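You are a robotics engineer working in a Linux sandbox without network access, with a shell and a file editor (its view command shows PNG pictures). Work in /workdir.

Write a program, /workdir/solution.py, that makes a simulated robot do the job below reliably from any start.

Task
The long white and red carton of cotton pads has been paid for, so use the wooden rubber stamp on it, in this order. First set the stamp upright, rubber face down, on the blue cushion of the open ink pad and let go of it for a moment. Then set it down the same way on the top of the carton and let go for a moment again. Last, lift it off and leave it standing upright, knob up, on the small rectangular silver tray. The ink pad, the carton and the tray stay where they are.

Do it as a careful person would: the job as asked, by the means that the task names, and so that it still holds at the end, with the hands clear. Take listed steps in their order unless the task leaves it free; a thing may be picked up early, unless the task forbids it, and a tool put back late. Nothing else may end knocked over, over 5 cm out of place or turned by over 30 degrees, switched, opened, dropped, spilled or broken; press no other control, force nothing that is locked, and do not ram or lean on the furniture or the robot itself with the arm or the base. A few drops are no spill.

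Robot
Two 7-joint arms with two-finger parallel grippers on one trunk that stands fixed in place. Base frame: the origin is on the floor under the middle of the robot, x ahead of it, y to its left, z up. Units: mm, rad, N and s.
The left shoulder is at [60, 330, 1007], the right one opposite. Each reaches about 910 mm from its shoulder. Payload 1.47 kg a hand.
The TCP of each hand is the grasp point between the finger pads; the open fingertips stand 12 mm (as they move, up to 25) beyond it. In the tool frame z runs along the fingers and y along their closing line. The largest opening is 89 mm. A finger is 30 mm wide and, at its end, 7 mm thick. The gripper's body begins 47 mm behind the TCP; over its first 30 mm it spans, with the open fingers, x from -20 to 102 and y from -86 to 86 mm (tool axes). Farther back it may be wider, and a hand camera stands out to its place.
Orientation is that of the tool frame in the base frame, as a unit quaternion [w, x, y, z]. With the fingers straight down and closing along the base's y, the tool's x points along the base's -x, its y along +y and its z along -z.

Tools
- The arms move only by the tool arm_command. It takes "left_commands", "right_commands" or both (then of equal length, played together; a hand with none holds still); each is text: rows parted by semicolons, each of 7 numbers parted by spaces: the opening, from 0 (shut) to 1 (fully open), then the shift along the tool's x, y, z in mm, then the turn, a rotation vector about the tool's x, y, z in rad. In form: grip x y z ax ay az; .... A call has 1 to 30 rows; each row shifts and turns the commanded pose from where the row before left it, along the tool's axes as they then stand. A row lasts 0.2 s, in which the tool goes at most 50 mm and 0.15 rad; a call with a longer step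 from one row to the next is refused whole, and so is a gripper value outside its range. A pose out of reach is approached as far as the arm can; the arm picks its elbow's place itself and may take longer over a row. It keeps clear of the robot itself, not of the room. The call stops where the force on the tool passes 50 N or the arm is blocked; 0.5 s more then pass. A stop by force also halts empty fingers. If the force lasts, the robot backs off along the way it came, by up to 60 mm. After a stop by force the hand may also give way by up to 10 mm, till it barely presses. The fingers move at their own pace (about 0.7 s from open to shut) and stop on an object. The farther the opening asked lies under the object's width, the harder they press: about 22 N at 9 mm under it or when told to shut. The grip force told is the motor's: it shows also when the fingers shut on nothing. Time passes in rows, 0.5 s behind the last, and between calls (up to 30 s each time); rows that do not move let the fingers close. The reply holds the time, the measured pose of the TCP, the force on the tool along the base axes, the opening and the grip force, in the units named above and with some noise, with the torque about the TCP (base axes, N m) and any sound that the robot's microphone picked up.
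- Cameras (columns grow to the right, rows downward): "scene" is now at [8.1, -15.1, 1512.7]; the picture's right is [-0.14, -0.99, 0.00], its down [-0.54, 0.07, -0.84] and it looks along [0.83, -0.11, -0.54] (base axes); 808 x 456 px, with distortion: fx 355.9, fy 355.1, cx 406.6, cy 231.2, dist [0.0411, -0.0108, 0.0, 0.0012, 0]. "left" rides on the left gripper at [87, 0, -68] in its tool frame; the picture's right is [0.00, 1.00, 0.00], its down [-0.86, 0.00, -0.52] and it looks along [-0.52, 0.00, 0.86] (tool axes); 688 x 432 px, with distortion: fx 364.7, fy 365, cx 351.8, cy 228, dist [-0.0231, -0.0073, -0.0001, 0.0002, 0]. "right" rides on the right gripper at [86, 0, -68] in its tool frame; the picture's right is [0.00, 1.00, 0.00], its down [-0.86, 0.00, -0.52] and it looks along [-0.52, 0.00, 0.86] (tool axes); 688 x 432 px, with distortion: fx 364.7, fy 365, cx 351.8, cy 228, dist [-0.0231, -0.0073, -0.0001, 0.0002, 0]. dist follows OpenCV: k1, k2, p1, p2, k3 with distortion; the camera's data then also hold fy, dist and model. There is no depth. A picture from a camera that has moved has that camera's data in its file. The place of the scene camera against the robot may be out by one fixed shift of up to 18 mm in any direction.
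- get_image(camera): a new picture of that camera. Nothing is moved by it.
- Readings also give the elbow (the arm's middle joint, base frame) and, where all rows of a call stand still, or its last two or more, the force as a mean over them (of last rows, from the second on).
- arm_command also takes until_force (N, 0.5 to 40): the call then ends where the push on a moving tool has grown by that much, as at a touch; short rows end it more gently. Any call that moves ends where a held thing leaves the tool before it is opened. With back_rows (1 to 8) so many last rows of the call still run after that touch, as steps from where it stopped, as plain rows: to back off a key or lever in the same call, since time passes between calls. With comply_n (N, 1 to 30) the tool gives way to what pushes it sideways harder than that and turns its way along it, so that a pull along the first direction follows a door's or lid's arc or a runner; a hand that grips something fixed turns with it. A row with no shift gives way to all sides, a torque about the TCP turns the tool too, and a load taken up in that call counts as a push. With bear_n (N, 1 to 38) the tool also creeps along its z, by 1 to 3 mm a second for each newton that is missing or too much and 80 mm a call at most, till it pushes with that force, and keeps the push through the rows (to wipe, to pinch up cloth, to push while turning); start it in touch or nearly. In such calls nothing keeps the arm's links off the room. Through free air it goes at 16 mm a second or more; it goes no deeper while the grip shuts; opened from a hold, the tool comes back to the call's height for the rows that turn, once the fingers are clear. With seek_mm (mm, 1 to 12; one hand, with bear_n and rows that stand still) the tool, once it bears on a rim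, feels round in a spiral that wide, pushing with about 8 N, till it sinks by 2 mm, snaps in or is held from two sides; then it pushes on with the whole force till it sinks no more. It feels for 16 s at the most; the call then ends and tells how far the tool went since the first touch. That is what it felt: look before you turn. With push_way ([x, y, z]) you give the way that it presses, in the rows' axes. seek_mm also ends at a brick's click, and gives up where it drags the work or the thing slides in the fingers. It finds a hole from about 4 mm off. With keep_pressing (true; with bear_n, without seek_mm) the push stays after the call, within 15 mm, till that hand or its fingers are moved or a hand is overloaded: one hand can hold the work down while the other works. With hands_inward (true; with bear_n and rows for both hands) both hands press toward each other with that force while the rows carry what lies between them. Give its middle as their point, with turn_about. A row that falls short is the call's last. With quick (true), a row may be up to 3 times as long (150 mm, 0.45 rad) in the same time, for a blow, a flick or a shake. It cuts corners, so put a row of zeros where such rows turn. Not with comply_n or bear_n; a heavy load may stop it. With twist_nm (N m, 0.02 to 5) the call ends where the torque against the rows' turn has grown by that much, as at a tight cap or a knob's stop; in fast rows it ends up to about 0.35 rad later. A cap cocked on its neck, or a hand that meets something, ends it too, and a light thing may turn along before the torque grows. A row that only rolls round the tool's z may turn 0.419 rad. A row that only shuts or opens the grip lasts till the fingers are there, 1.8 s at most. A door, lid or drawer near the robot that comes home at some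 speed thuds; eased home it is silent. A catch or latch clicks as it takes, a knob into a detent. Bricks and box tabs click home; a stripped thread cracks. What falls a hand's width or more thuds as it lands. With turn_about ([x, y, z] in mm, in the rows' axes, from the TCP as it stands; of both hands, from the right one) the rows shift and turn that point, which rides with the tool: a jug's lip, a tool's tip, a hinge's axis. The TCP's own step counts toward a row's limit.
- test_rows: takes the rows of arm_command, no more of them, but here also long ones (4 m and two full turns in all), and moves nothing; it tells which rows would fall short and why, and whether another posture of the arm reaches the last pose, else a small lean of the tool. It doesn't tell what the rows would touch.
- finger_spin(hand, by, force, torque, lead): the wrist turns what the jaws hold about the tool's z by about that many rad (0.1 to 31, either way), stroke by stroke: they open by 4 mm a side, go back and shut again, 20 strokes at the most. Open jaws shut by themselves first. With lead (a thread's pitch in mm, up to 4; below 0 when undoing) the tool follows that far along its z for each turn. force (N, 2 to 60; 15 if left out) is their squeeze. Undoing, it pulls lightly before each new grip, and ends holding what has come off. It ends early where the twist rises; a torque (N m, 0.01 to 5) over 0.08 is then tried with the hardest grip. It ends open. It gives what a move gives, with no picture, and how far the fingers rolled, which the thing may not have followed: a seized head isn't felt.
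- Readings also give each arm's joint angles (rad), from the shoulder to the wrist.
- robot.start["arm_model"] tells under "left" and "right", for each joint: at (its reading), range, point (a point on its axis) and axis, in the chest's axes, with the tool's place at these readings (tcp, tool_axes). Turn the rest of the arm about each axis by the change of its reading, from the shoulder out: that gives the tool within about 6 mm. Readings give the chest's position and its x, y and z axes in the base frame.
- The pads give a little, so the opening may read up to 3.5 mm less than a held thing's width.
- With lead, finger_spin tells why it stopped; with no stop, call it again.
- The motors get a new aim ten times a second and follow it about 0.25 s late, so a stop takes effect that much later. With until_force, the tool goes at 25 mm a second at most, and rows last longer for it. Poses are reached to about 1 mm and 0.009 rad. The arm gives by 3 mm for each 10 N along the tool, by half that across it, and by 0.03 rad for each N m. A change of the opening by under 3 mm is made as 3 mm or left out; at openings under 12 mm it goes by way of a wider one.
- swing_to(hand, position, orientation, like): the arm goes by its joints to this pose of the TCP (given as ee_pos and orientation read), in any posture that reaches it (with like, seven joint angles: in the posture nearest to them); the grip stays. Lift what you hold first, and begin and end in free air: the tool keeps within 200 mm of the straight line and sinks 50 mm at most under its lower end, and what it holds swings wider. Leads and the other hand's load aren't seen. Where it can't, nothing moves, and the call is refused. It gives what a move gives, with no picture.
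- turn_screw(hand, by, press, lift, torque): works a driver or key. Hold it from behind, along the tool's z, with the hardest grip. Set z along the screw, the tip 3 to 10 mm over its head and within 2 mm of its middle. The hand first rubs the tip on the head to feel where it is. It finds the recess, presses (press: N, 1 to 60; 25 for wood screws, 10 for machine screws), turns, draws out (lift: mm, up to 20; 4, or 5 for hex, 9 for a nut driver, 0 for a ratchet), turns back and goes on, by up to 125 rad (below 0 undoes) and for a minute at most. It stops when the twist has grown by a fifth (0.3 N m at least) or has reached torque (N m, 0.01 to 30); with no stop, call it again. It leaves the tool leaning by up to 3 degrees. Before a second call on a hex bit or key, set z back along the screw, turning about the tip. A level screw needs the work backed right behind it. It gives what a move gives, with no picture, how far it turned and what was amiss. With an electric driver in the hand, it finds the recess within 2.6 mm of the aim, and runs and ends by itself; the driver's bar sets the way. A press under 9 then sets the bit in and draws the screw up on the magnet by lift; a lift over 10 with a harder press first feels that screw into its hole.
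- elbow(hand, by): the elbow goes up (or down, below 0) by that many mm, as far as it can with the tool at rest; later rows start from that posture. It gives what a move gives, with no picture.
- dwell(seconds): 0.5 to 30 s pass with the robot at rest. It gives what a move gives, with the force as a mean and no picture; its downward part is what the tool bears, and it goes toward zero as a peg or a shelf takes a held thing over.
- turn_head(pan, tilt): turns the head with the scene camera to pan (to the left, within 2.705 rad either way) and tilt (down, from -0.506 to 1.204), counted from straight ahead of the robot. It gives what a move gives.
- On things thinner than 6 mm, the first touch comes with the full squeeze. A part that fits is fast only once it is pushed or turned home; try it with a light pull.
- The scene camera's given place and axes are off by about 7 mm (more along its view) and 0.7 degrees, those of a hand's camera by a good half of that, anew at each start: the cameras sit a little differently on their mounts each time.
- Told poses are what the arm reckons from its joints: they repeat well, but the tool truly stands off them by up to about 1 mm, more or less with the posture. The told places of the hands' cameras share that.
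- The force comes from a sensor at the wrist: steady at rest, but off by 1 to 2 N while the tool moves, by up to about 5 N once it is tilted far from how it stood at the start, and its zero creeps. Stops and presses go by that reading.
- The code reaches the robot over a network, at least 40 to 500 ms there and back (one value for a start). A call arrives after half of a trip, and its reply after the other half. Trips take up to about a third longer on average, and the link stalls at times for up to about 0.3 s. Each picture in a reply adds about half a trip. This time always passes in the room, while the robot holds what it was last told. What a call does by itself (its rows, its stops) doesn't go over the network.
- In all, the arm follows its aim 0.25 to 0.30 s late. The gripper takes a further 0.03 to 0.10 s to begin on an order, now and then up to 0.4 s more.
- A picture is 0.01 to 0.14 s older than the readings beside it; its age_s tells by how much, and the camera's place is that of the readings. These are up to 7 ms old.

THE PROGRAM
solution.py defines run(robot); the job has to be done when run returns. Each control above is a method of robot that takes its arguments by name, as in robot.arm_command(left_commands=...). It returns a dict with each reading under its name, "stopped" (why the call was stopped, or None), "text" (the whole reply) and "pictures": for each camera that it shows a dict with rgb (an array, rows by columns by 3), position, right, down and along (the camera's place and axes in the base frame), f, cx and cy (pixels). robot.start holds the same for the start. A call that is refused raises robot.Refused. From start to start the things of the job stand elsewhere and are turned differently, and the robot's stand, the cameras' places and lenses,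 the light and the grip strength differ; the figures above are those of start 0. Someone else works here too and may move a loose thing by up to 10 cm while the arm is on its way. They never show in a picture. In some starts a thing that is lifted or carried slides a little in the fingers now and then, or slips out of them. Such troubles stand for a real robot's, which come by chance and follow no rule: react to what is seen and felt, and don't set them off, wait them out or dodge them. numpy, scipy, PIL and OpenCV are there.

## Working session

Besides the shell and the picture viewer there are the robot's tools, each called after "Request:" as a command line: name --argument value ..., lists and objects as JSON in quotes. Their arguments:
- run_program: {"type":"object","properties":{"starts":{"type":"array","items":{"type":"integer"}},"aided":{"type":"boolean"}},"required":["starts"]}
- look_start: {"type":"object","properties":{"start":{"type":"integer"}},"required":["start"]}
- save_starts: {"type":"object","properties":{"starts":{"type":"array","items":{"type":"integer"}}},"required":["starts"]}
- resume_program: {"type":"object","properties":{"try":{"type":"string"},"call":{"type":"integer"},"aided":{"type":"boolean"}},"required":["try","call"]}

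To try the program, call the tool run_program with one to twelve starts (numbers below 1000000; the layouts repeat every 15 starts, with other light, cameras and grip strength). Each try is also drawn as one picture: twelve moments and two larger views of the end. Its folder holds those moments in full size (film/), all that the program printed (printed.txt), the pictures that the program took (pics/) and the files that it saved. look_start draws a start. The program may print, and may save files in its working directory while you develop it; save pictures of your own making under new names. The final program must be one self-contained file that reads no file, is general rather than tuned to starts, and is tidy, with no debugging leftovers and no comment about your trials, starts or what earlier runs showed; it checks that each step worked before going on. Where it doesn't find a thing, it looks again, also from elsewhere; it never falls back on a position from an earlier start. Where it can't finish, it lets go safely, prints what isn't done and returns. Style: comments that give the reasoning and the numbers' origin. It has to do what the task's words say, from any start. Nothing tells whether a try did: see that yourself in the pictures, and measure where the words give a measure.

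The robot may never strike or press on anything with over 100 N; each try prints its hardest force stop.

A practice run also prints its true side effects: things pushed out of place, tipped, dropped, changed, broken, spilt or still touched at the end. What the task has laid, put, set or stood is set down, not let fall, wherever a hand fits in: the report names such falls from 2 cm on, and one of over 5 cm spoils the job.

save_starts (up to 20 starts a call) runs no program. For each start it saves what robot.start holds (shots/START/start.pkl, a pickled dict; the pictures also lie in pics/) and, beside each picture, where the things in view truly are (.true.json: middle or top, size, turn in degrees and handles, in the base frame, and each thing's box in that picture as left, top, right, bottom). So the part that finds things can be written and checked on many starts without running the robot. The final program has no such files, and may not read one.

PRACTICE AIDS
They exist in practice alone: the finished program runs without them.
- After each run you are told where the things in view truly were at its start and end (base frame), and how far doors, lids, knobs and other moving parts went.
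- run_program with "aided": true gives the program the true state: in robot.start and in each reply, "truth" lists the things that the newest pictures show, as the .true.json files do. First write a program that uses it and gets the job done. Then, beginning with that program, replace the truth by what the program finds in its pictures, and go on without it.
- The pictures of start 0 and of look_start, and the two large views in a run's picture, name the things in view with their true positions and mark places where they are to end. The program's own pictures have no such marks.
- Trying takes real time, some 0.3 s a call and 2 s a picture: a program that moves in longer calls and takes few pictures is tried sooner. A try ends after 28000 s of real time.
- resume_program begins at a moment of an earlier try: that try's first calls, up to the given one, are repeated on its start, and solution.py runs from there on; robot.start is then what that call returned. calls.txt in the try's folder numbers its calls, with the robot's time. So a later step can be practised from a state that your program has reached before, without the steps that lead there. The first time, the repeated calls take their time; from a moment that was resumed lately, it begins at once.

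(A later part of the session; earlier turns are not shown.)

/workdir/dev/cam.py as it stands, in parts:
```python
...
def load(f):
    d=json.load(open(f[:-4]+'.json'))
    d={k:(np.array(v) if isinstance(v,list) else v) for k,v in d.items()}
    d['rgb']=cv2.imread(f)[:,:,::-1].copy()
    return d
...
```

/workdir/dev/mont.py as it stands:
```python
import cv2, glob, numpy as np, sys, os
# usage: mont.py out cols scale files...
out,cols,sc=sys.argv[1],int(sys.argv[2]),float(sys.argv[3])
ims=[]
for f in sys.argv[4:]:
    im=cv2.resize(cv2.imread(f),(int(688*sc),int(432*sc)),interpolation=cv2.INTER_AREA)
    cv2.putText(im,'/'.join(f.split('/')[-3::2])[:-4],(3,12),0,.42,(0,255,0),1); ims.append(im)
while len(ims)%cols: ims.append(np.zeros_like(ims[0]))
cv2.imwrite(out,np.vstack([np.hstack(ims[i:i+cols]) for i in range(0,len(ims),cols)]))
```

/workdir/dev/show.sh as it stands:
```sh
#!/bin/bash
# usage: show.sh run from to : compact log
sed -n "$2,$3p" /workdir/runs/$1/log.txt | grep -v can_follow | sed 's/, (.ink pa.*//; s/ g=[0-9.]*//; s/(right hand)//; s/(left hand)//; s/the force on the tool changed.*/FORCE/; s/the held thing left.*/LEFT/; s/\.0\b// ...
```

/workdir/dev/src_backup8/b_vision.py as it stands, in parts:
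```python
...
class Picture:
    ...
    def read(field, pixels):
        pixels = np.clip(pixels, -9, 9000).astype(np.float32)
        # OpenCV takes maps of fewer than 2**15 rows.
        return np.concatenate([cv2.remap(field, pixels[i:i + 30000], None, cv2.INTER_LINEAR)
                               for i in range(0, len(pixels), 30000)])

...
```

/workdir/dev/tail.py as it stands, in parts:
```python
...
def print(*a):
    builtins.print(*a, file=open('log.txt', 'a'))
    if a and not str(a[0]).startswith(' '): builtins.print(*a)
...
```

Request:
run_program --starts '[465,466,467,468,469,470,471,472,473,474]' --aided true

```text
start 465: the program ran to its end; ended at 848 s after 412 calls; force stops 0; side effects: stamp tipped; picture: runs/035_start465/film.png
truly, at the start (base frame, mm): rubber stamp middle [758.0, -297.0, 839.0], turned 78.0 degrees; ink pad top [694.0, -6.0, 814.0], turned -16.0 degrees; cotton pad carton middle [645.0, -417.0, 831.0], turned -68.0 degrees; silver tray top [772.0, 187.0, 804.0], turned 13.0 degrees; ink pad middle [704.0, 29.0, 808.0], turned -16.0 degrees
truly, at the end (base frame, mm): rubber stamp middle [846.0, -318.0, 817.0], turned 20.0 degrees; ink pad top [695.0, -6.0, 814.0], turned -16.0 degrees; cotton pad carton middle [645.0, -417.0, 831.0], turned -68.0 degrees; silver tray top [772.0, 187.0, 804.0], turned 13.0 degrees
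truly, parts that move: coil winder crank turns from 0 (shut) to 360 (open) degrees: 0 at the start, 0 to 0 on the way, 0 at the end; copper wire reel turns from 0 (shut) to 360 (open) degrees: 0 at the start, 0 to 0 on the way, 0 at the end; punch guide turns from 0 (shut) to 100 (open) degrees: -0 at the start, -0 to -0 on the way, -0 at the end
The stamp has slipped out of the right hand.
The stamp stands on the ink pad.
The stamp has slipped out of the right hand.
The stamp has slipped out of the right hand.
The stamp is not where it was expected.
The stamp has slipped out of the right hand.
The stamp has slipped out of the right hand.
No grip gets the stamp to the ink pad.
No grip gets the stamp to the ink pad.
No grip gets the stamp to the ink pad.
No grip gets the stamp to the ink pad.
No grip gets the stamp to the ink pad.
No grip gets the stamp to the ink pad.
No grip gets the stamp to the ink pad.
No grip gets the stamp to the ink pad.
No grip gets the stamp to the ink pad.
No grip gets the stamp to the ink pad.
No grip gets the stamp to the ink pad.
No grip gets the stamp to the ink pad.
No grip gets the stamp to the ink pad.
No grip gets the stamp to the ink pad.
No grip gets the stamp to the ink pad.
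No grip gets the stamp to the ink pad.
No grip gets the stamp to the ink pad.
No grip gets the stamp to the ink pad.
No grip gets the stamp to the ink pad.
No grip gets the stamp to the ink pad.
No grip gets the stamp to the ink pad.
No grip gets the stamp to the ink pad.
No grip gets the stamp to the ink pad.
No grip gets the stamp to the ink pad.
No grip gets the stamp to the ink pad.
No grip gets the stamp to the ink pad.
No grip gets the stamp to the ink pad.
No grip gets the stamp to the ink pad.
No grip gets the stamp to the ink pad.
No grip gets the stamp to the ink pad.
No grip gets the stamp to the ink pad.
No grip gets the stamp to the ink pad.
Not done: standing the stamp on the ink pad and then on the carton and then on the tray.

start 466: the program ran to its end; ended at 473 s after 204 calls; force stops 0; side effects: none; picture: runs/035_start466/film.png
truly, at the start (base frame, mm): rubber stamp middle [663.0, -254.0, 839.0], turned 21.0 degrees; ink pad top [628.0, -23.0, 814.0], turned -166.0 degrees; cotton pad carton middle [773.0, -473.0, 831.0], turned -85.0 degrees; silver tray top [719.0, 146.0, 804.0], turned -90.0 degrees; ink pad middle [637.0, -58.0, 808.0], turned -166.0 degrees
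truly, at the end (base frame, mm): rubber stamp middle [721.0, 147.0, 843.0], turned -91.0 degrees; ink pad top [628.0, -23.0, 814.0], turned -165.0 degrees; cotton pad carton middle [773.0, -474.0, 831.0], turned -85.0 degrees; silver tray top [719.0, 146.0, 804.0], turned -90.0 degrees
truly, parts that move: spray bottle trigger turns from 0 (shut) to 20 (open) degrees: -0 at the start, -0 to -0 on the way, -0 at the end; copper wire reel turns from 0 (shut) to 360 (open) degrees: 0 at the start, 0 to 0 on the way, 0 at the end; punch case lid turns from 0 (shut) to 105 (open) degrees: -0 at the start, -0 to -0 on the way, -0 at the end; coil winder crank turns from 0 (shut) to 360 (open) degrees: 0 at the start, 0 to 0 on the way, 0 at the end
The stamp stands on the ink pad.
The stamp has slipped out of the right hand.
The stamp stands on the ink pad.
The stamp stands on the carton.
The stamp has slipped out of the right hand.
The right hand did not arrive: stopped in row 4 (right hand): the force on the tool changed by as much as was asked; the commanded pose now lies on the row's line, as far along as the tool got.
The stamp stands on the tray.

start 467: the program ran to its end; ended at 631 s after 276 calls; force stops 0; side effects: none; picture: runs/035_start467/film.png
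truly, at the start (base frame, mm): rubber stamp middle [541.0, 25.0, 839.0], turned 146.0 degrees; ink pad top [554.0, 209.0, 814.0], turned -103.0 degrees; cotton pad carton middle [717.0, -112.0, 831.0], turned -90.0 degrees; silver tray top [682.0, 524.0, 804.0], turned -82.0 degrees; ink pad middle [589.0, 201.0, 808.0], turned -103.0 degrees
truly, at the end (base frame, mm): rubber stamp middle [680.0, 516.0, 843.0], turned -53.0 degrees; ink pad top [554.0, 216.0, 814.0], turned -101.0 degrees; cotton pad carton middle [722.0, -114.0, 831.0], turned -92.0 degrees; silver tray top [682.0, 524.0, 804.0], turned -81.0 degrees; ink pad middle [589.0, 209.0, 808.0], turned -101.0 degrees; silver display tray middle [682.0, 524.0, 804.0], turned -81.0 degrees
truly, parts that move: spray bottle trigger turns from 0 (shut) to 20 (open) degrees: -0 at the start, -0 to -0 on the way, -0 at the end; coil winder crank turns from 0 (shut) to 360 (open) degrees: 0 at the start, 0 to 0 on the way, 0 at the end; punch case lid turns from 0 (shut) to 105 (open) degrees: -0 at the start, -0 to -0 on the way, -0 at the end; copper wire reel turns from 0 (shut) to 360 (open) degrees: 0 at the start, 0 to 0 on the way, 0 at the end; ultrasonic cleaner lid turns from 0 (shut) to 98 (open) degrees: -0 at the start, -0 to -0 on the way, -0 at the end; ultrasonic cleaner start key slides from 0 (shut) to 2 (open) mm: -0 at the start, -0 to -0 on the way, -0 at the end
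The stamp stands on the ink pad.
The stamp has slipped out of the right hand.
The stamp has slipped out of the right hand.
The stamp stands on the ink pad.
The stamp has slipped out of the right hand.
The left hand did not arrive: out of reach.
The stamp stands on the ink pad.
The stamp stands on the carton.
The stamp has slipped out of the left hand.
The stamp has slipped out of the right hand.
The stamp does not stand well on the tray.
The stamp stands on the tray.

start 468: the program ran to its end; ended at 1651 s after 478 calls; force stops 0; side effects: stamp tipped; stamp was dropped, not set down; picture: runs/035_start468/film.png
truly, at the start (base frame, mm): rubber stamp middle [556.0, -438.0, 839.0], turned 171.0 degrees; ink pad top [557.0, -204.0, 814.0], turned -105.0 degrees; cotton pad carton middle [647.0, -456.0, 831.0], turned -80.0 degrees; silver tray top [679.0, 232.0, 804.0], turned 87.0 degrees; silver display tray middle [679.0, 232.0, 804.0], turned 87.0 degrees; ink pad middle [592.0, -213.0, 808.0], turned -105.0 degrees
truly, at the end (base frame, mm): rubber stamp middle [675.0, -405.0, 822.0], turned 102.0 degrees; ink pad top [557.0, -202.0, 814.0], turned -105.0 degrees; cotton pad carton middle [645.0, -457.0, 831.0], turned -79.0 degrees; silver tray top [679.0, 232.0, 804.0], turned 87.0 degrees; ink pad middle [592.0, -212.0, 808.0], turned -105.0 degrees; spray bottle trigger middle [815.0, 612.0, 1025.0], turned to -0.0 degrees (shut 0.0, open 20.0)
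truly, parts that move: coil winder crank turns from 0 (shut) to 360 (open) degrees: 0 at the start, 0 to 0 on the way, 0 at the end; copper wire reel turns from 0 (shut) to 360 (open) degrees: 0 at the start, 0 to 0 on the way, 0 at the end; punch case lid turns from 0 (shut) to 105 (open) degrees: -0 at the start, -0 to -0 on the way, -0 at the end; spray bottle trigger turns from 0 (shut) to 20 (open) degrees: -0 at the start, -0 to -0 on the way, -0 at the end
The stamp stands on the ink pad.
The stamp has slipped out of the right hand.
The stamp is not where it was expected.
The stamp stands on the ink pad.
The stamp stands on the carton.
The stamp has slipped out of the right hand.
No grip gets the stamp to the tray.
No grip gets the stamp to the tray.
No grip gets the stamp to the tray.
No grip gets the stamp to the tray.
No grip gets the stamp to the tray.
No grip gets the stamp to the tray.
No grip gets the stamp to the tray.
No grip gets the stamp to the tray.
No grip gets the stamp to the tray.
No grip gets the stamp to the tray.
No grip gets the stamp to the tray.
No grip gets the stamp to the tray.
No grip gets the stamp to the tray.
No grip gets the stamp to the tray.
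No grip gets the stamp to the tray.
No grip gets the stamp to the tray.
No grip gets the stamp to the tray.
No grip gets the stamp to the tray.
No grip gets the stamp to the tray.
No grip gets the stamp to the tray.
No grip gets the stamp to the tray.
No grip gets the stamp to the tray.
No grip gets the stamp to the tray.
No grip gets the stamp to the tray.
No grip gets the stamp to the tray.
No grip gets the stamp to the tray.
No grip gets the stamp to the tray.
No grip gets the stamp to the tray.
No grip gets the stamp to the tray.
No grip gets the stamp to the tray.
No grip gets the stamp to the tray.
No grip gets the stamp to the tray.
No grip gets the stamp to the tray.
Not done: standing the stamp on the tray.

start 469: the program ran to its end; ended at 391 s after 168 calls; force stops 0; side effects: none; picture: runs/035_start469/film.png
truly, at the start (base frame, mm): rubber stamp middle [662.0, -235.0, 839.0], turned -167.0 degrees; ink pad top [702.0, 91.0, 814.0], turned 79.0 degrees; cotton pad carton middle [674.0, -477.0, 831.0], turned -113.0 degrees; silver tray top [714.0, 245.0, 804.0], turned 19.0 degrees; ink pad middle [666.0, 98.0, 808.0], turned 79.0 degrees
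truly, at the end (base frame, mm): rubber stamp middle [716.0, 248.0, 843.0], turned 152.0 degrees; ink pad top [702.0, 92.0, 814.0], turned 79.0 degrees; cotton pad carton middle [674.0, -477.0, 831.0], turned -113.0 degrees; silver tray top [714.0, 245.0, 804.0], turned 19.0 degrees
truly, parts that move: coil winder crank turns from 0 (shut) to 360 (open) degrees: 0 at the start, 0 to 0 on the way, 0 at the end; copper wire reel turns from 0 (shut) to 360 (open) degrees: 0 at the start, 0 to 0 on the way, 0 at the end; punch case lid turns from 0 (shut) to 105 (open) degrees: -0 at the start, -0 to -0 on the way, -0 at the end
The stamp stands on the ink pad.
The stamp has slipped out of the right hand.
The stamp stands on the ink pad.
The stamp stands on the carton.
The stamp has slipped out of the right hand.
The stamp stands on the tray.

start 470: the program ran to its end; ended at 478 s after 239 calls; force stops 0; side effects: ink pad was pushed out of place; picture: runs/035_start470/film.png
truly, at the start (base frame, mm): rubber stamp middle [659.0, -349.0, 839.0], turned -100.0 degrees; ink pad top [632.0, -47.0, 814.0], turned -165.0 degrees; cotton pad carton middle [665.0, -606.0, 831.0], turned 53.0 degrees; silver tray top [655.0, 117.0, 804.0], turned -86.0 degrees; ink pad middle [642.0, -82.0, 808.0], turned -165.0 degrees; silver display tray middle [655.0, 117.0, 804.0], turned -86.0 degrees
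truly, at the end (base frame, mm): rubber stamp middle [660.0, 118.0, 843.0], turned -85.0 degrees; ink pad top [639.0, -113.0, 814.0], turned -165.0 degrees; cotton pad carton middle [665.0, -607.0, 831.0], turned 53.0 degrees; silver tray top [655.0, 117.0, 804.0], turned -86.0 degrees
truly, parts that move: coil winder crank turns from 0 (shut) to 360 (open) degrees: 0 at the start, 0 to 0 on the way, 0 at the end; copper wire reel turns from 0 (shut) to 360 (open) degrees: 0 at the start, 0 to 0 on the way, 0 at the end; punch guide turns from 0 (shut) to 100 (open) degrees: -0 at the start, -0 to -0 on the way, -0 at the end; punch case lid turns from 0 (shut) to 105 (open) degrees: -0 at the start, -0 to -0 on the way, -0 at the end
The stamp has slipped out of the right hand.
The right arm refused a move: it found no way there; nothing moved
The stamp stands on the ink pad.
The stamp has slipped out of the right hand.
The stamp has slipped out of the right hand.
The stamp does not stand well on the ink pad.
The stamp stands on the ink pad.
The stamp stands on the carton.
The stamp has slipped out of the right hand.
The stamp stands on the tray.

start 471: the program ran to its end; ended at 373 s after 178 calls; force stops 0; side effects: none; picture: runs/035_start471/film.png
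truly, at the start (base frame, mm): rubber stamp middle [618.0, -351.0, 839.0], turned 43.0 degrees; ink pad top [577.0, -17.0, 814.0], turned -65.0 degrees; cotton pad carton middle [615.0, -565.0, 831.0], turned 70.0 degrees; silver tray top [618.0, 283.0, 804.0], turned -99.0 degrees; ink pad middle [610.0, -2.0, 808.0], turned -65.0 degrees; silver display tray middle [618.0, 283.0, 804.0], turned -99.0 degrees
truly, at the end (base frame, mm): rubber stamp middle [620.0, 283.0, 843.0], turned -71.0 degrees; ink pad top [576.0, -18.0, 814.0], turned -66.0 degrees; cotton pad carton middle [615.0, -565.0, 831.0], turned 70.0 degrees; silver tray top [618.0, 283.0, 804.0], turned -99.0 degrees; silver display tray middle [618.0, 283.0, 804.0], turned -99.0 degrees
truly, parts that move: spray bottle trigger turns from 0 (shut) to 20 (open) degrees: -0 at the start, -0 to -0 on the way, -0 at the end; coil winder crank turns from 0 (shut) to 360 (open) degrees: 0 at the start, 0 to 0 on the way, 0 at the end; copper wire reel turns from 0 (shut) to 360 (open) degrees: 0 at the start, 0 to 0 on the way, 0 at the end
The stamp stands on the ink pad.
The stamp has slipped out of the right hand.
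The stamp has slipped out of the right hand.
The stamp stands on the ink pad.
The stamp stands on the carton.
The stamp has slipped out of the right hand.
The stamp stands on the tray.

start 472: the program ran to its end; ended at 957 s after 435 calls; force stops 0; side effects: stamp was dropped, not set down; picture: runs/035_start472/film.png
truly, at the start (base frame, mm): rubber stamp middle [596.0, 13.0, 839.0], turned -38.0 degrees; ink pad top [664.0, 284.0, 814.0], turned -72.0 degrees; cotton pad carton middle [626.0, -149.0, 831.0], turned -39.0 degrees; silver tray top [669.0, 450.0, 804.0], turned 171.0 degrees; ink pad middle [698.0, 296.0, 808.0], turned -72.0 degrees
truly, at the end (base frame, mm): rubber stamp middle [674.0, 449.0, 843.0], turned 126.0 degrees; ink pad top [663.0, 286.0, 814.0], turned -72.0 degrees; cotton pad carton middle [646.0, -202.0, 831.0], turned -39.0 degrees; silver tray top [667.0, 452.0, 804.0], turned 170.0 degrees; silver display tray middle [667.0, 452.0, 804.0], turned 170.0 degrees; ink pad middle [697.0, 297.0, 808.0], turned -72.0 degrees
truly, parts that move: punch case lid turns from 0 (shut) to 105 (open) degrees: -0 at the start, -0 to -0 on the way, -0 at the end; copper wire reel turns from 0 (shut) to 360 (open) degrees: 0 at the start, 0 to 0 on the way, 0 at the end; ultrasonic cleaner start key slides from 0 (shut) to 2 (open) mm: -0 at the start, -0 to -0 on the way, -0 at the end; ultrasonic cleaner lid turns from 0 (shut) to 98 (open) degrees: -0 at the start, -0 to -0 on the way, -0 at the end
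The stamp stands on the ink pad.
The stamp has slipped out of the left hand.
The left arm refused a move: it found no way there; nothing moved
The stamp stands on the ink pad.
The stamp has slipped out of the left hand.
The stamp has slipped out of the left hand.
The stamp has slipped out of the left hand.
The stamp has slipped out of the right hand.
The stamp has slipped out of the left hand.
The stamp has slipped out of the left hand.
The stamp stands on the ink pad.
The stamp stands on the carton.
The stamp has slipped out of the left hand.
The stamp has slipped out of the right hand.
The stamp does not stand well on the tray.
The stamp stands on the tray.

start 473: the program ran to its end; ended at 351 s after 159 calls; force stops 0; side effects: stamp was dropped, not set down; picture: runs/035_start473/film.png
truly, at the start (base frame, mm): rubber stamp middle [601.0, -294.0, 839.0], turned -169.0 degrees; ink pad top [630.0, -79.0, 814.0], turned 156.0 degrees; cotton pad carton middle [645.0, -587.0, 831.0], turned -87.0 degrees; silver tray top [667.0, 152.0, 804.0], turned -90.0 degrees; ink pad middle [615.0, -112.0, 808.0], turned 156.0 degrees; silver display tray middle [667.0, 152.0, 804.0], turned -90.0 degrees
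truly, at the end (base frame, mm): rubber stamp middle [667.0, 148.0, 843.0], turned 119.0 degrees; ink pad top [631.0, -78.0, 814.0], turned 156.0 degrees; cotton pad carton middle [644.0, -588.0, 831.0], turned -87.0 degrees; silver tray top [667.0, 152.0, 804.0], turned -90.0 degrees
truly, parts that move: copper wire reel turns from 0 (shut) to 360 (open) degrees: 0 at the start, 0 to 0 on the way, 0 at the end; coil winder crank turns from 0 (shut) to 360 (open) degrees: 0 at the start, 0 to 0 on the way, 0 at the end; punch guide turns from 0 (shut) to 100 (open) degrees: -0 at the start, -0 to -0 on the way, -0 at the end; ultrasonic cleaner start key slides from 0 (shut) to 2 (open) mm: -0 at the start, -0 to -0 on the way, -0 at the end; punch case lid turns from 0 (shut) to 105 (open) degrees: -0 at the start, -0 to -0 on the way, -0 at the end
The stamp stands on the ink pad.
The stamp has slipped out of the right hand.
The stamp stands on the ink pad.
The stamp stands on the carton.
The stamp has slipped out of the right hand.
The stamp stands on the tray.

start 474: the program ran to its end; ended at 425 s after 184 calls; force stops 0; side effects: none; picture: runs/035_start474/film.png
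truly, at the start (base frame, mm): rubber stamp middle [697.0, -170.0, 839.0], turned -108.0 degrees; ink pad top [518.0, -113.0, 814.0], turned -81.0 degrees; cotton pad carton middle [682.0, -460.0, 831.0], turned -108.0 degrees; silver tray top [628.0, 391.0, 804.0], turned 76.0 degrees; ink pad middle [554.0, -107.0, 808.0], turned -81.0 degrees
truly, at the end (base frame, mm): rubber stamp middle [628.0, 392.0, 843.0], turned -104.0 degrees; ink pad top [518.0, -110.0, 814.0], turned -82.0 degrees; cotton pad carton middle [682.0, -460.0, 831.0], turned -108.0 degrees; silver tray top [628.0, 391.0, 804.0], turned 76.0 degrees; silver display tray middle [628.0, 391.0, 804.0], turned 76.0 degrees; spray bottle trigger middle [815.0, 611.0, 1025.0], turned to -0.0 degrees (shut 0.0, open 20.0)
truly, parts that move: spray bottle trigger turns from 0 (shut) to 20 (open) degrees: -0 at the start, -0 to -0 on the way, -0 at the end; punch case lid turns from 0 (shut) to 105 (open) degrees: -0 at the start, -0 to -0 on the way, -0 at the end; coil winder crank turns from 0 (shut) to 360 (open) degrees: 0 at the start, 0 to 0 on the way, 0 at the end; copper wire reel turns from 0 (shut) to 360 (open) degrees: 0 at the start, 0 to 0 on the way, 0 at the end; ultrasonic cleaner start key slides from 0 (shut) to 2 (open) mm: -0 at the start, -0 to -0 on the way, -0 at the end
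The stamp stands on the ink pad.
The stamp has slipped out of the right hand.
The stamp stands on the ink pad.
The stamp stands on the carton.
The stamp has slipped out of the right hand.
The stamp has slipped out of the left hand.
The stamp stands on the tray.
```

```bash
cd /workdir; cat > dev/moved.py <<'EOF'
import json,sys
m=json.load(open(f'runs/{sys.argv[1]}/meta.json'))
name=sys.argv[2]; last=None
for i,e in enumerate(m):
    t=[(t.get('top',t.get('centre')),t['yaw'],t.get('tilt')) for t in e['truth'] if t['name'].startswith(name) and (name!='ink' or 'top' in t)]
    if t and t!=last: print(i+3,e['tag'],t); last=t
EOF
python3 dev/moved.py 035_start470 ink; grep -n "PRACTICE\|^The\|TAKE" runs/035_start470/log.txt | cut -c1-150
```

```text
3 survey [([632.0, -47.0, 814.0], -165.0, None)]
23 look_back [([633.0, -47.0, 814.0], -165.0, None)]
27 look_down_on [([634.0, -48.0, 814.0], -165.0, None)]
39 look_back [([639.0, -110.0, 814.0], -165.0, None)]
40 look_back [([639.0, -112.0, 814.0], -165.0, None)]
49 deliver [([639.0, -113.0, 814.0], -165.0, None)]
22:  TAKE right cost 1.5 tilt 15/15 roll -38/37 goal ([632.5, -47.8, 876.1], 'yaw', -176.6, 'lean', 0.0)
36:The stamp has slipped out of the right hand.
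49:  TAKE right cost 13.1 tilt 16/74 roll 175/68 goal ([632.1, -48.8, 876.1], 'yaw', -176.6, 'lean', 0.0)
65:The right arm refused a move: it found no way there; nothing moved
86:  TAKE right cost 13.5 tilt 22/68 roll 165/68 goal ([632.0, -48.9, 876.1], 'yaw', -176.6, 'lean', 0.0)
111:The stamp stands on the ink pad.
112:  TAKE right cost 1.5 tilt 15/15 roll 44/-35 goal ([662.0, -607.1, 924.1], 'yaw', -127.0, 'lean', 0.0)
126:The stamp has slipped out of the right hand.
139:  TAKE right cost 14.6 tilt 5/95 roll -91/68 goal ([633.4, -49.8, 876.1], 'yaw', -177.0, 'lean', 0.0)
152:The stamp has slipped out of the right hand.
165:  TAKE right cost 15.7 tilt 5/95 roll -72/68 goal ([633.2, -49.6, 876.1], 'yaw', -177.0, 'lean', 0.0)
195:The stamp does not stand well on the ink pad.
197:  TAKE left cost 1.0 tilt 22/22 roll 7/3 goal ([633.2, -49.6, 876.1], 'yaw', 3.0, 'lean', 0.0)
233:The stamp stands on the ink pad.
235:  TAKE right cost 1.3 tilt 15/15 roll -41/32 goal ([662.0, -607.1, 924.1], 'yaw', 53.0, 'lean', 0.0)
262:The stamp stands on the carton.
263:  TAKE right cost 0.9 tilt 22/22 roll 15/-5 goal ([654.7, 114.9, 866.1], 'yaw', 94.2, 'lean', 0.0)
277:  PRACTICE DROP at [712.0, -474.0, 954.0] 22.70454636974315
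280:The stamp has slipped out of the right hand.
295:  TAKE right cost 14.5 tilt 16/73 roll 169/-43 goal ([654.5, 117.9, 866.1], 'yaw', 94.1, 'lean', 0.0)
321:The stamp stands on the tray.
```

```bash
cd /workdir; dev/show.sh 035_start470 160 234 q; sed -n '165,195p' runs/035_start470/log.txt | grep -o "\[['\"].*" | cut -c1-300 | grep -v rubber
```

```text
   242.4 r swing1  p=[571.4,-119.4,1040.5] h0 t31 F=[-0.8,-0.1,0.3] w=62.5 q=[0.36,-0.08,0.09,2.1,-0.36,0.66,0.68] 
   pic 35 look_down_on [('rubber',[655,-468,816],170,89)
   244.7 r swing1  p=[572.2,18.4,1040.8] h0 t31 F=[-0.7,-0.4,0] w=62.5 q=[0.58,0.18,0.12,1.77,-0.49,0.82,0.96] 
   pic 36 look_down_on [('rubber',[655,-468,816],170,89)
     refit pad True 1.16 [-0.2,0.2,0] [633.2,-49.6,814.1]
  TAKE right cost 15.7 tilt 5/95 roll -72/68 goal ([633.2,-49.6,876.1],'yaw',-177,'lean',0)
   247.8 r swing1  p=[649.5,-478.8,1021.1] h-88 t5 F=[-0.2,0,-0.1] w=62.5 q=[-0.22,0.45,0,1.29,-0.09,1.38,1.33] 
   pic 37 take [('rubber',[655,-468,816],170,89)
     find_stamp (1,([576.8,-429.2,912.6],'yaw',103.5,'lean',11.9),0.21) 1.6s
     accept ([650.4,-488.1,817.5],'yaw',-9.9,'lean',90) 0.66 0.66
   251.7 r arm_c5  p=[650.3,-483.2,898.6] h-90 t5 F=[0.2,0,-0.1] w=62.5 q=[-0.22,0.51,-0.02,1.55,-0.09,1.05,1.38] 
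   pic 38 take [('rubber',[655,-468,816],170,89)
     accept ([650.7,-488.2,817.1],'yaw',-9.7,'lean',90) 0.71 0.68
   253.8 r arm_c3  p=[650.7,-485.7,884.1] h-90 t5 F=[-0.2,0,0.1] w=48.5 q=[-0.22,0.54,-0.02,1.56,-0.09,1.03,1.38] 
   256.7 r arm_c11 ['until_force'] p=[650.9,-489.4,830] h-90 t5 F=[0.1,-0.2,0.1] w=48.5 q=[-0.22,0.61,-0.02,1.6,-0.09,0.91,1.38] 
   258.7 r arm_c1  p=[651,-489.4,829.9] h-90 t5 F=[-0.3,0.1,1.6] w=30.7 q=[-0.22,0.61,-0.02,1.6,-0.09,0.91,1.38] 
   261.6 r arm_c11  p=[650.6,-489,951.7] h-90 t5 F=[0,0,-0.7] w=30.7 q=[-0.21,0.48,-0.04,1.44,-0.07,1.2,1.35] 
   263.2 r arm_c4  p=[651.3,-488.6,1049.7] h-90 t5 F=[-0.4,-0.2,-0.7] w=30.7 q=[-0.2,0.49,-0.04,1.15,-0.06,1.48,1.33] 
   263.2 r swing1  p=[651.3,-488.6,1049.7] h-90 t5 F=[-0.4,-0.2,-0.7] w=30.7 q=[-0.2,0.49,-0.04,1.15,-0.06,1.48,1.33] 
   267.8 r swing1  p=[642.6,-275.4,1049.6] h93 t31 F=[-0.9,-0.6,-1.2] w=30.7 q=[-0.04,0.42,-0.1,1.32,0.57,1.53,-1.82] 
   269.8 r swing1  p=[633.1,-62.4,1050.1] h93 t94 F=[-2.8,0,-1.5] w=30.7 q=[0.05,0.6,-0.04,1.61,1.62,1.66,-2.39] 
   271.5 r arm_c5  p=[634.7,-61.7,913.3] h93 t95 F=[-2.7,-0.5,-1.6] w=30.7 q=[0.04,0.87,-0.01,1.55,1.6,1.67,-2.6] 
   272.3 r arm_c1 ['until_force'] p=[633,-62.2,911.2] h93 t95 F=[-2.2,0.3,-1] w=30.7 q=[0.04,0.86,-0.02,1.57,1.61,1.66,-2.6] 
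   278 r arm_c28 ['until_force'] p=[632.3,-61.7,876.8] h93 t95 F=[-2.4,0.8,-0.6] w=30.7 q=[0.05,0.94,-0.04,1.53,1.62,1.68,-2.65] ["stopped in row 25 : FORCE
   280.3 r arm_c8 ['bear_n'] p=[632,-61,876.4] h93 t95 F=[-2.6,0.6,3.2] w=30.7 q=[0.05,0.95,-0.03,1.52,1.62,1.68,-2.65] 
   282.2 r arm_c1  p=[632,-61.1,876.4] h93 t95 F=[-2.7,0.1,-1.2] w=62.2 q=[0.05,0.95,-0.03,1.53,1.62,1.68,-2.65] 
   284.4 r dwell1  p=[632,-61.1,876.5] h93 t95 F=[-2.7,-0.2,-1.2] w=62.2 q=[0.05,0.95,-0.03,1.53,1.62,1.68,-2.65] 
   285.8 r arm_c4  p=[637.8,-130.5,871.9] h93 t94 F=[-2.5,1.4,5.8] w=62.2 q=[-0.05,0.98,-0.07,1.48,1.54,1.77,-2.64] 
   pic 39 look_back [('rubber',[636,-108,853],5,0)
   288.6 r arm_c9  p=[642.2,-212.4,1014.8] h94 t93 F=[-2.7,0,-1.5] w=62.2 q=[-0.16,0.74,-0.13,1.47,1.49,1.92,-2.4] 
   pic 40 look_back [('rubber',[636,-110,853],5,0)
     find_stamp (2,([636,-110.1,876.2],'yaw',3.8,'lean',0),0.37) 3.1s
     refit pad False 0.37 [-0.4,-38,0] [632.8,-87.6,814.1]
     find_place ('pad',2,([651.8,-80,807.9],'yaw',114.6,'lean',0),0.33) 0.9s
   294.9 r arm_c5  p=[648.1,-302.3,1020] h93 t93 F=[-2.6,0.3,-1.4] w=62.2 q=[-0.31,0.86,-0.14,1.27,1.45,2.05,-2.33] 
The stamp does not stand well on the ink pad.
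   298.1 r swing1  p=[449.9,-420.1,1149.9] h-0 t15 F=[-0.1,-0.2,-0.6] w=62.2 q=[-0.24,-0.44,-0.02,2.02,0.06,1.31,-0.26] 
  TAKE left cost 1 tilt 22/22 roll 7/3 goal ([633.2,-49.6,876.1],'yaw',3,'lean',0)
   300.8 l swing1  p=[587.3,-81.7,1021.4] h-30 t22 F=[0.2,-0.2,0.6] w=88.8 q=[0.66,0.38,0.03,1.52,-0.09,0.86,0.2] 
   pic 41 take [('rubber',[636,-110,853],5,0)
     find_stamp (1,([636.1,-109.9,874.3],'yaw',4.2,'lean',0),0.45) 1.5s
     accept ([636.1,-109.8,874.3],'yaw',4.3,'lean',0) 0.45 0.45
   305.1 l arm_c4  p=[613.1,-97.3,932.6] h-30 t22 F=[0.1,-0.2,0.6] w=62.2 q=[0.66,0.56,0.02,1.51,-0.11,0.7,0.22] 
   pic 42 take [('rubber',[636,-110,853],5,0)
     accept ([635.8,-109.8,876.1],'yaw',5.3,'lean',0) 0.47 0.44
   307.3 l arm_c3  p=[618.3,-99.3,920.3] h-29 t22 F=[0.2,-0.2,0.6] w=48.1 q=[0.66,0.59,0.01,1.49,-0.11,0.69,0.25] 
   310.2 l arm_c11 ['until_force'] p=[635.2,-110.4,870.6] h-28 t22 F=[0.3,-0.3,0.6] w=48.1 q=[0.65,0.72,0.01,1.42,-0.11,0.62,0.24] 
   311.4 l arm_c1  p=[635,-110.5,870.9] h-29 t22 F=[0.4,0.1,0.6] w=30.7 q=[0.65,0.72,0.01,1.42,-0.11,0.62,0.24] 
   312.8 l arm_c3  p=[635.3,-110.5,906.5] h-29 t22 F=[0.1,-0.1,0.3] w=30.7 q=[0.65,0.68,0.02,1.39,-0.11,0.7,0.24] 
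   315 l arm_c3  p=[632.8,-49.4,907] h-31 t22 F=[0.2,-0.1,0.4] w=30.7 q=[0.55,0.54,0.05,1.61,-0.07,0.61,0.1] 
   pic 43 deliver [('rubber',[633,-49,889],3,0)
     refit pad False 0.21 [0.8,12,0] [634,-37.6,814.1]
   317.1 l arm_c5  p=[632.8,-49.7,956.8] h-31 t22 F=[0.1,0,0.1] w=30.7 q=[0.54,0.49,0.06,1.55,-0.06,0.72,0.1] 
   319.5 l arm_c8  p=[657.1,50.1,1036.9] h-31 t22 F=[0.1,-0.1,0.1] w=30.7 q=[0.37,0.34,0.07,1.54,0.02,0.88,-0.11] 
   pic 44 look_aside [('rubber',[658,50,1019],3,1)
     refit pad False 1.11 [5.7,-61.1,0] [638.9,-110.8,814.1]
     find_place ('pad',1,([638.8,-110.9,814.1],'yaw',14.3,'lean',0),1.12) 0.2s
   321 l arm_c1  p=[657.4,50,1036.9] h-31 t22 F=[0.3,0,0] w=30.7 q=[0.37,0.34,0.07,1.54,0.02,0.88,-0.11] 
   324.8 l arm_c14  p=[638.1,-110.4,906.6] h-8 t22 F=[0.3,-0.1,0.3] w=30.7 q=[0.77,0.72,-0.11,1.31,-0.17,0.79,0.66] 
   325.6 l arm_c1 ['until_force'] p=[639.1,-110.9,905.3] h-8 t22 F=[0.3,-0.1,0.2] w=30.7 q=[0.77,0.73,-0.11,1.29,-0.17,0.8,0.65] 
   331.2 l arm_c28 ['until_force'] p=[638.7,-111.6,870.9] h-8 t22 F=[0.2,0,0.9] w=30.7 q=[0.78,0.77,-0.12,1.32,-0.18,0.74,0.68] ["stopped in row 24 : FORCE
   333.4 l arm_c8 ['bear_n'] p=[639,-111.8,870.8] h-8 t22 F=[0.1,0.6,4.6] w=30.7 q=[0.78,0.77,-0.12,1.32,-0.18,0.73,0.68] 
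   334.9 l arm_c1  p=[639,-111.8,870.7] h-8 t22 F=[0.1,0.1,0.5] w=62.2 q=[0.78,0.77,-0.12,1.33,-0.18,0.73,0.68] 
   337.1 l dwell1  p=[639,-111.8,870.8] h-8 t22 F=[0.3,0.2,0.5] w=62.2 q=[0.78,0.77,-0.12,1.33,-0.18,0.73,0.68] 
   338.5 l arm_c4  p=[612.1,-107.2,932] h-8 t22 F=[0.4,-0.3,0.1] w=62.2 q=[0.81,0.61,-0.12,1.41,-0.19,0.8,0.69] 
   pic 45 look_back [('rubber',[639,-112,853],25,0)
   340.6 l arm_c5  p=[583.6,-104.4,1019.7] h-8 t22 F=[0.1,-0.2,0.7] w=62.2 q=[0.83,0.47,-0.11,1.38,-0.2,0.98,0.69] 
   pic 46 look_back [('rubber',[639,-112,853],25,0)
     find_stamp (2,([639.3,-111.5,874.5],'yaw',25.2,'lean',0),0.48) 3.5s
     refit pad True 1.1 [0.9,-1.5,0] [639.7,-112.4,814.1]
The stamp stands on the ink pad.
   346.8 l swing1  p=[449.7,420.2,1149.4] h0 t15 F=[0.1,0.2,0.7] w=62.2 q=[-0.22,-0.45,-0.03,2.02,0.06,1.31,-0.26] 
['until_force'] p=[650.9, -489.4, 830.0] h-90 t5 F=[0.1, -0.2, 0.1] w=48.5 g=0.1 q=[-0.22, 0.61, -0.02, 1.6, -0.09, 0.91, 1.38] 
['until_force'] p=[633.0, -62.2, 911.2] h93 t95 F=[-2.2, 0.3, -1.0] w=30.7 g=26.5 q=[0.04, 0.86, -0.02, 1.57, 1.61, 1.66, -2.6] 
['until_force'] p=[632.3, -61.7, 876.8] h93 t95 F=[-2.4, 0.8, -0.6] w=30.7 g=27.0 q=[0.05, 0.94, -0.04, 1.53, 1.62, 1.68, -2.65] ["stopped in row 25 (right hand): the force on the tool changed by as much as was asked; the commanded pose now lies on the row's line, as far along as the tool got"]
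['bear_n'] p=[632.0, -61.0, 876.4] h93 t95 F=[-2.6, 0.6, 3.2] w=30.7 g=26.9 q=[0.05, 0.95, -0.03, 1.52, 1.62, 1.68, -2.65] 
```

```bash
cd /workdir; for r in 035_start465 035_start468; do n=$(grep -n "No grip" runs/$r/log.txt | head -1 | cut -d: -f1); dev/show.sh $r $((n-22)) $n; echo; done; cat > dev/picn.py <<'EOF'
import sys,glob
f=sorted(f for f in glob.glob(f'runs/{sys.argv[1]}/pics/*.png') if not f.split('/')[-1].startswith('000'))
print(' '.join(f[int(n)-3] for n in sys.argv[2:]))
EOF
```

```text
     find_stamp (1,([718.8,-229.1,811],'yaw',47.8,'lean',90),0.65) 2.0s
     accept ([718.8,-229.2,811.1],'yaw',47.8,'lean',90) 0.65 0.65
   288.3 r arm_c5  p=[716.1,-225.4,894.2] h-43 t5 F=[0.3,0.3,0.6] w=62.4 
   pic 49 take [('rubber',[705,-216,816],48,89)
     accept ([719.5,-229.6,814.3],'yaw',47.7,'lean',90) 0.71 0.69
   290.5 r arm_c3  p=[716.2,-228,881] h-42 t5 F=[0.2,0.2,0.3] w=48.4 
   293.3 r arm_c11 ['until_force'] p=[720.3,-229.7,825.9] h-42 t5 F=[0.3,-0.1,0.2] w=48.4 
   294.9 r arm_c1  p=[720.6,-229.9,826.4] h-42 t5 F=[0.6,0.2,0.7] w=31.2 
   296.8 r arm_c6  p=[720.9,-229.9,891.1] h-42 t5 F=[0.4,0.1,-0.2] w=31.2 
   298.8 r arm_c6  p=[712.5,-230,1052.7] h-42 t5 F=[0.1,0,0.3] w=0 ['heard: thud','stopped in row 6 : LEFT
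The stamp has slipped out of the right hand.
   300.1 r arm_c1  p=[712.7,-230.1,1052.5] h-42 t5 F=[0.3,0.2,0.3] w=62 
   302.6 r swing1  p=[642.3,-300.3,1041.2] h-0 t31 F=[0.9,0.8,0.4] w=62 
   pic 50 look_down_on [('rubber',[846,-318,817],20,91)
   304.2 r swing1  p=[642.8,-160.2,1040.9] h-0 t31 F=[1,0.5,0.4] w=62 
   pic 51 look_down_on [('rubber',[846,-318,817],20,91)
     find_stamp (2,([851.8,-339.3,818.4],'yaw',20,'lean',90),0.63) 5.3s
   310.8 r swing1  p=[623.6,-75.9,1041.2] h-0 t31 F=[0.9,0.8,0.4] w=62 
   pic 52 look_down_on [('rubber',[846,-318,817],20,91)
   312.4 r swing1  p=[624.1,64.2,1041.3] h0 t31 F=[0.7,0.6,0.3] w=62 
   pic 53 look_down_on [('rubber',[846,-318,817],20,91)
     refit pad True 1.09 [-0.2,-0.1,0] [693.2,-5.7,815.6]
No grip gets the stamp to the ink pad.

   283.2 r arm_c12 ['until_force'] p=[649.3,-454.7,915.4] h32 t52 F=[0.5,0.8,0.4] w=47.9 
   284.4 r arm_c1  p=[649.2,-454.7,915.6] h32 t52 F=[0.4,0.8,0.7] w=30.4 
   285.9 r arm_c4  p=[649.8,-454.1,951.5] h32 t52 F=[0.5,0.7,-0.2] w=30.4 
   287.8 r arm_c6  p=[662.3,-311.8,957.8] h32 t30 F=[-0.1,0.5,-0.4] w=30.4 
  PRACTICE DROP at [662,-312,958] 25.86006986561282
   289.5 r arm_c5  p=[662.4,-311.5,963] h26 t62 F=[0.9,0.8,0.3] w=30.4 
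   291.8 r arm_c1  p=[662.4,-311.6,963] h26 t62 F=[0.9,0.9,0.9] w=0 
The stamp has slipped out of the right hand.
   293 r arm_c1  p=[662.4,-311.6,963] h26 t62 F=[0.9,0.8,0.8] w=62 
   294.7 r arm_c5  p=[588.4,-342.1,1020] h26 t62 F=[0.6,0.9,0.9] w=62 
   297.7 r swing1  p=[592.9,-381.4,1039.9] h-0 t31 F=[0.8,1,0.3] w=62 
   pic 43 look_down_on [('rubber',[675,-405,822],102,108)
   300.1 r swing1  p=[592.1,-242,1040.4] h-0 t31 F=[0.3,1,0.4] w=62 
   pic 44 look_down_on [('rubber',[675,-405,822],102,108)
     find_stamp (2,([681.5,-424.6,815.7],'yaw',103.6,'lean',107.8),0.47) 5.0s
   307.8 r swing1  p=[451,-419.4,1149.9] h-0 t15 F=[0.2,0.6,0.2] w=62 
   310.3 l swing1  p=[608.2,164.8,1040.3] h-0 t31 F=[-2,-0.1,1.2] w=88.8 
   pic 45 look_down_on [('rubber',[675,-405,822],102,108)
   312.7 l swing1  p=[609.3,303.4,1039.6] h-0 t31 F=[-2.2,-0.4,0.9] w=88.8 
   pic 46 look_down_on [('rubber',[675,-405,822],102,108)
     refit tray True 1.1 [0.4,0.2,0] [679.2,234,803.6]
No grip gets the stamp to the tray.
```

```bash
cd /workdir; python3 dev/mont.py /tmp/a.png 2 1.0 $(python3 dev/picn.py 035_start465 50 51) $(python3 dev/picn.py 035_start468 43 44)
```

```text
(no output)
```

View /tmp/a.png

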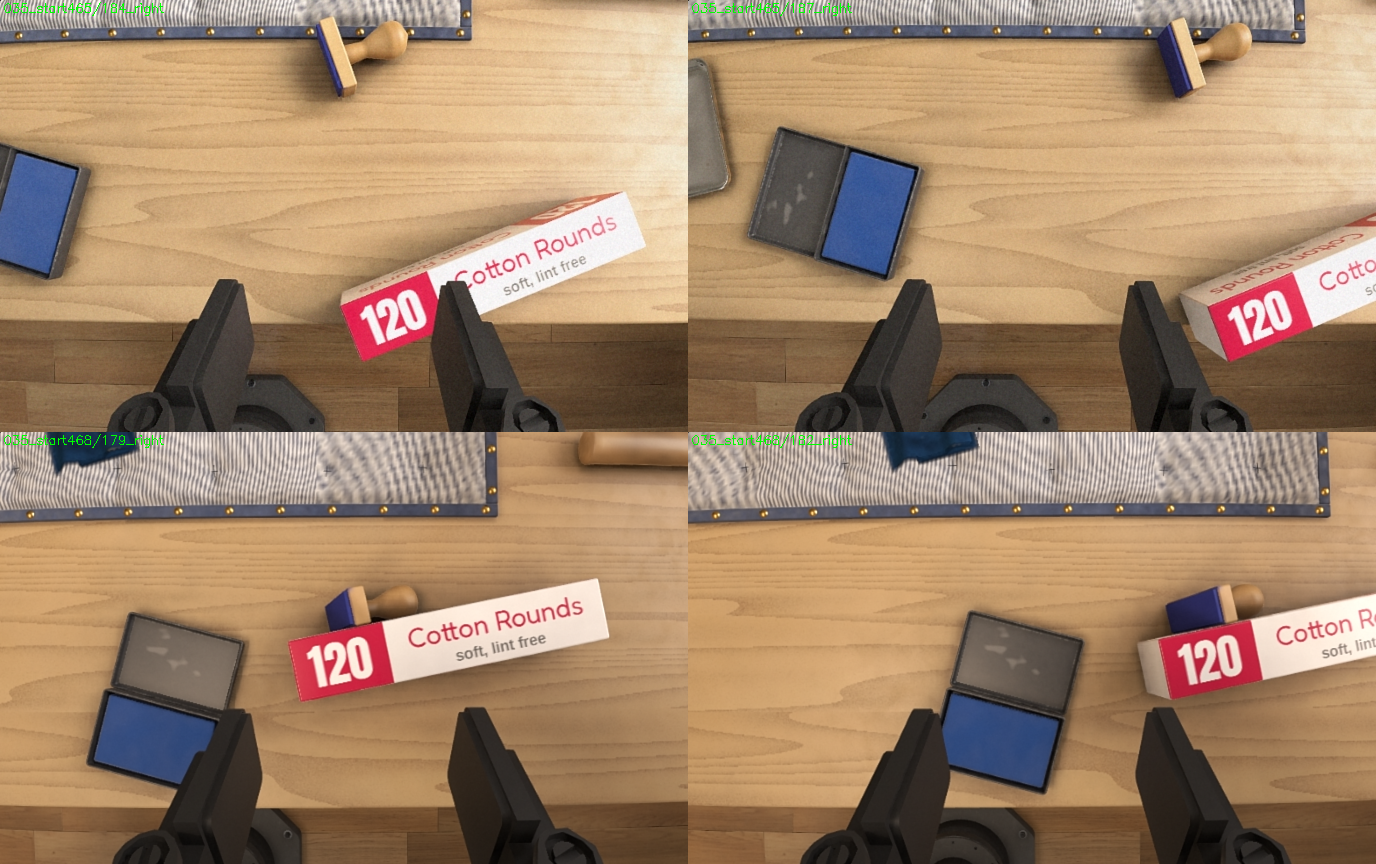

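```bash
cd /workdir; ls -t dev/*.py | head -40; ls shots | tr '\n' ' '; grep -l "relaying" dev/*.py; nproc
```

```text
dev/picn.py
dev/moved.py
dev/tail_near.py
dev/tail_resume.py
dev/tail.py
dev/t463b.py
dev/t463.py
dev/tail_topple.py
dev/lid.py
dev/alike.py
dev/padfirst2.py
dev/padfirst.py
dev/alldel.py
dev/lying.py
dev/tspots.py
dev/t306.py
dev/ratio.py
dev/t220.py
dev/tail_carry.py
dev/t40.py
dev/t39.py
dev/t38.py
dev/t37.py
dev/t36.py
dev/t35.py
dev/t34.py
dev/t33.py
dev/t32.py
dev/t31.py
dev/t30.py
dev/lib2.py
dev/takes.py
dev/errs.py
dev/sub.py
dev/ratings.py
dev/tail_drop.py
dev/t25.py
dev/lib.py
dev/t24.py
dev/t22.py
0 1 10 11 12 13 14 2 210 3 4 5 6 7 8 9 dev/padfirst2.py
dev/t21.py
2
```

```bash
cd /workdir; cat dev/padfirst2.py; cat dev/tspots.py | head -30
```

```text
exec(open('/workdir/dev/lib2.py').read())
import pickle,re,os
from multiprocessing import Pool
start=pickle.load(open(sorted(glob.glob('shots/*/start.pkl'))[0],'rb'))
LAY={}
for d in sorted(glob.glob('runs/018*')+glob.glob('runs/023*')):
    k=int(d.split('start')[1])%15; t=open(d+'/log.txt').read()
    P={}
    for n in FACE:
        m=re.search(r"find_place \('%s', 6, \(\[(.*?)\], 'yaw', (\S+),"%n,t)
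        p=np.array(eval(m[1])); p[2]=800+FACE[n][2]; P[n]=Pose(p,turn(np.radians(float(m[2]))*UP))
    LAY[k]=(P,float(re.search(r"table_front \((\S+),",t)[1]))
def one(k):
    g=np.random.default_rng(k)
    room=Room([Arm(None,s,dict(start)) for s in HANDS]); room.table=800.; room.places,room.front=LAY[k]
    out=[]
    while len(out)<16:
        s=g.uniform(0,1); p=room.places['pad'].p*(1-s)+room.places['carton'].p*s
        p=np.array([max(p[0],min(room.front+170,720) if .2<s<.8 else 0)+g.normal(0,35),p[1]+g.normal(0,35),800+KNOB])
        st=Pose(p,LYING[1][g.integers(72) if g.random()<.8 else 72+g.integers(72)])
        if room.elbow_room(st.points(STAMP_HULL)).min()<0: continue
        c=[room.direct(st,*room.spots(n)).cost for n in ('pad','carton')]
        out.append(c)
        if np.isinf(c[0]):
            picks=[np.isfinite(room.awkwardness(a,resting_grips(st))).sum() for a in room.arms]
            r=[room.relaying(st,n).cost for n in ('pad','carton')]
            cg=outside(room.places['carton'],BODY['carton'],st.p)
            print(k,np.round(st.p[:2]),'axis',round(np.degrees(np.arctan2(st.R[1,2],st.R[0,2]))),'knob-carton',round(float(cg)),'picks',[int(x) for x in picks],'direct',np.round(c,1),'relay',np.round(r,1),flush=True)
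    return k,np.array(out)
with Pool(2) as p: R=p.map(one,sorted(LAY))
for k,o in []: print(k,'pad',np.isfinite(o[:,0]).sum(),'carton',np.isfinite(o[:,1]).sum(),'only carton',(np.isinf(o[:,0])&np.isfinite(o[:,1])).sum(),'median',np.round(np.median(o,0),1))
exec(open('/workdir/dev/lib2.py').read())
r=Room([]); r.front=540.; r.table=800.
for name in FACE:
    for x in (700,560,545,529):
        n=[]
        for yaw in np.radians([0,30,60,95,140]):
            r.places[name]=Pose(np.array([x,0,800+FACE[name][2]]),turn(yaw*UP))
            s,c=r.spots(name); i=c.argmin(); n.append((int(np.isfinite(c).sum()),len(c),round(s.p[i,0]-x,1),round(s.p[i,2])))
        print(name,x,n)
```

```bash
cd /workdir; cat > dev/landings.py <<'EOF'
import glob,re,numpy as np
out=[]
for f in sorted(glob.glob('runs/*/log.txt')):
    L=open(f).read().split('\n')
    for i,l in enumerate(L):
        if 'slipped out' in l and not any('PRACTICE' in x for x in L[max(i-5,0):i]):
            m=re.search(r'p=(\[.*?\])',L[i-1])
            n=next((re.search(r"\('rubber', (\[.*?\]), (\S+), (\d+)",x) for x in L[i:i+9] if "('rubber'" in x),None)
            if m and n:
                a,b=np.array(eval(m[1])),np.array(eval(n[1]))
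                out.append([*(b-a)[:2],a[2],b[2],int(n[3]),b[0]])
o=np.array(out); print(len(o)); d=np.hypot(o[:,0],o[:,1])
print('dx',np.percentile(o[:,0],[2,10,50,90,98]).round(),'dist',np.percentile(d,[10,50,90,98]).round())
print('upright',(o[:,4]<10).mean().round(2),'long',(abs(o[:,4]-90)<6).mean().round(2),'end',(abs(o[:,4]-108)<5).mean().round(2))
print('x',np.sort(o[:,5])[-12:], np.sort(o[:,5])[:8])
print(np.sort(o[:,4]).astype(int))
print('high',(o[:,2]>1000).sum(), np.round(d[o[:,2]>1000]))
EOF
python3 dev/landings.py
```

```text
68
dx [-90. -72.  -7.  45. 130.] dist [ 13.  58. 144. 158.]
upright 0.31 long 0.53 end 0.16
x [739. 739. 743. 745. 746. 754. 768. 771. 779. 782. 791. 846.] [565. 573. 575. 580. 581. 586. 606. 607.]
[  0   0   0   0   0   0   0   0   0   0   0   0   0   0   0   0   0   0
   0   0   0  87  89  89  89  89  89  89  89  89  89  89  89  89  89  89
  89  89  89  89  89  89  89  89  89  89  89  89  89  89  89  89  89  89
  91  92  92 104 104 104 108 108 108 108 108 108 108 109]
high 2 [160. 130.]
```

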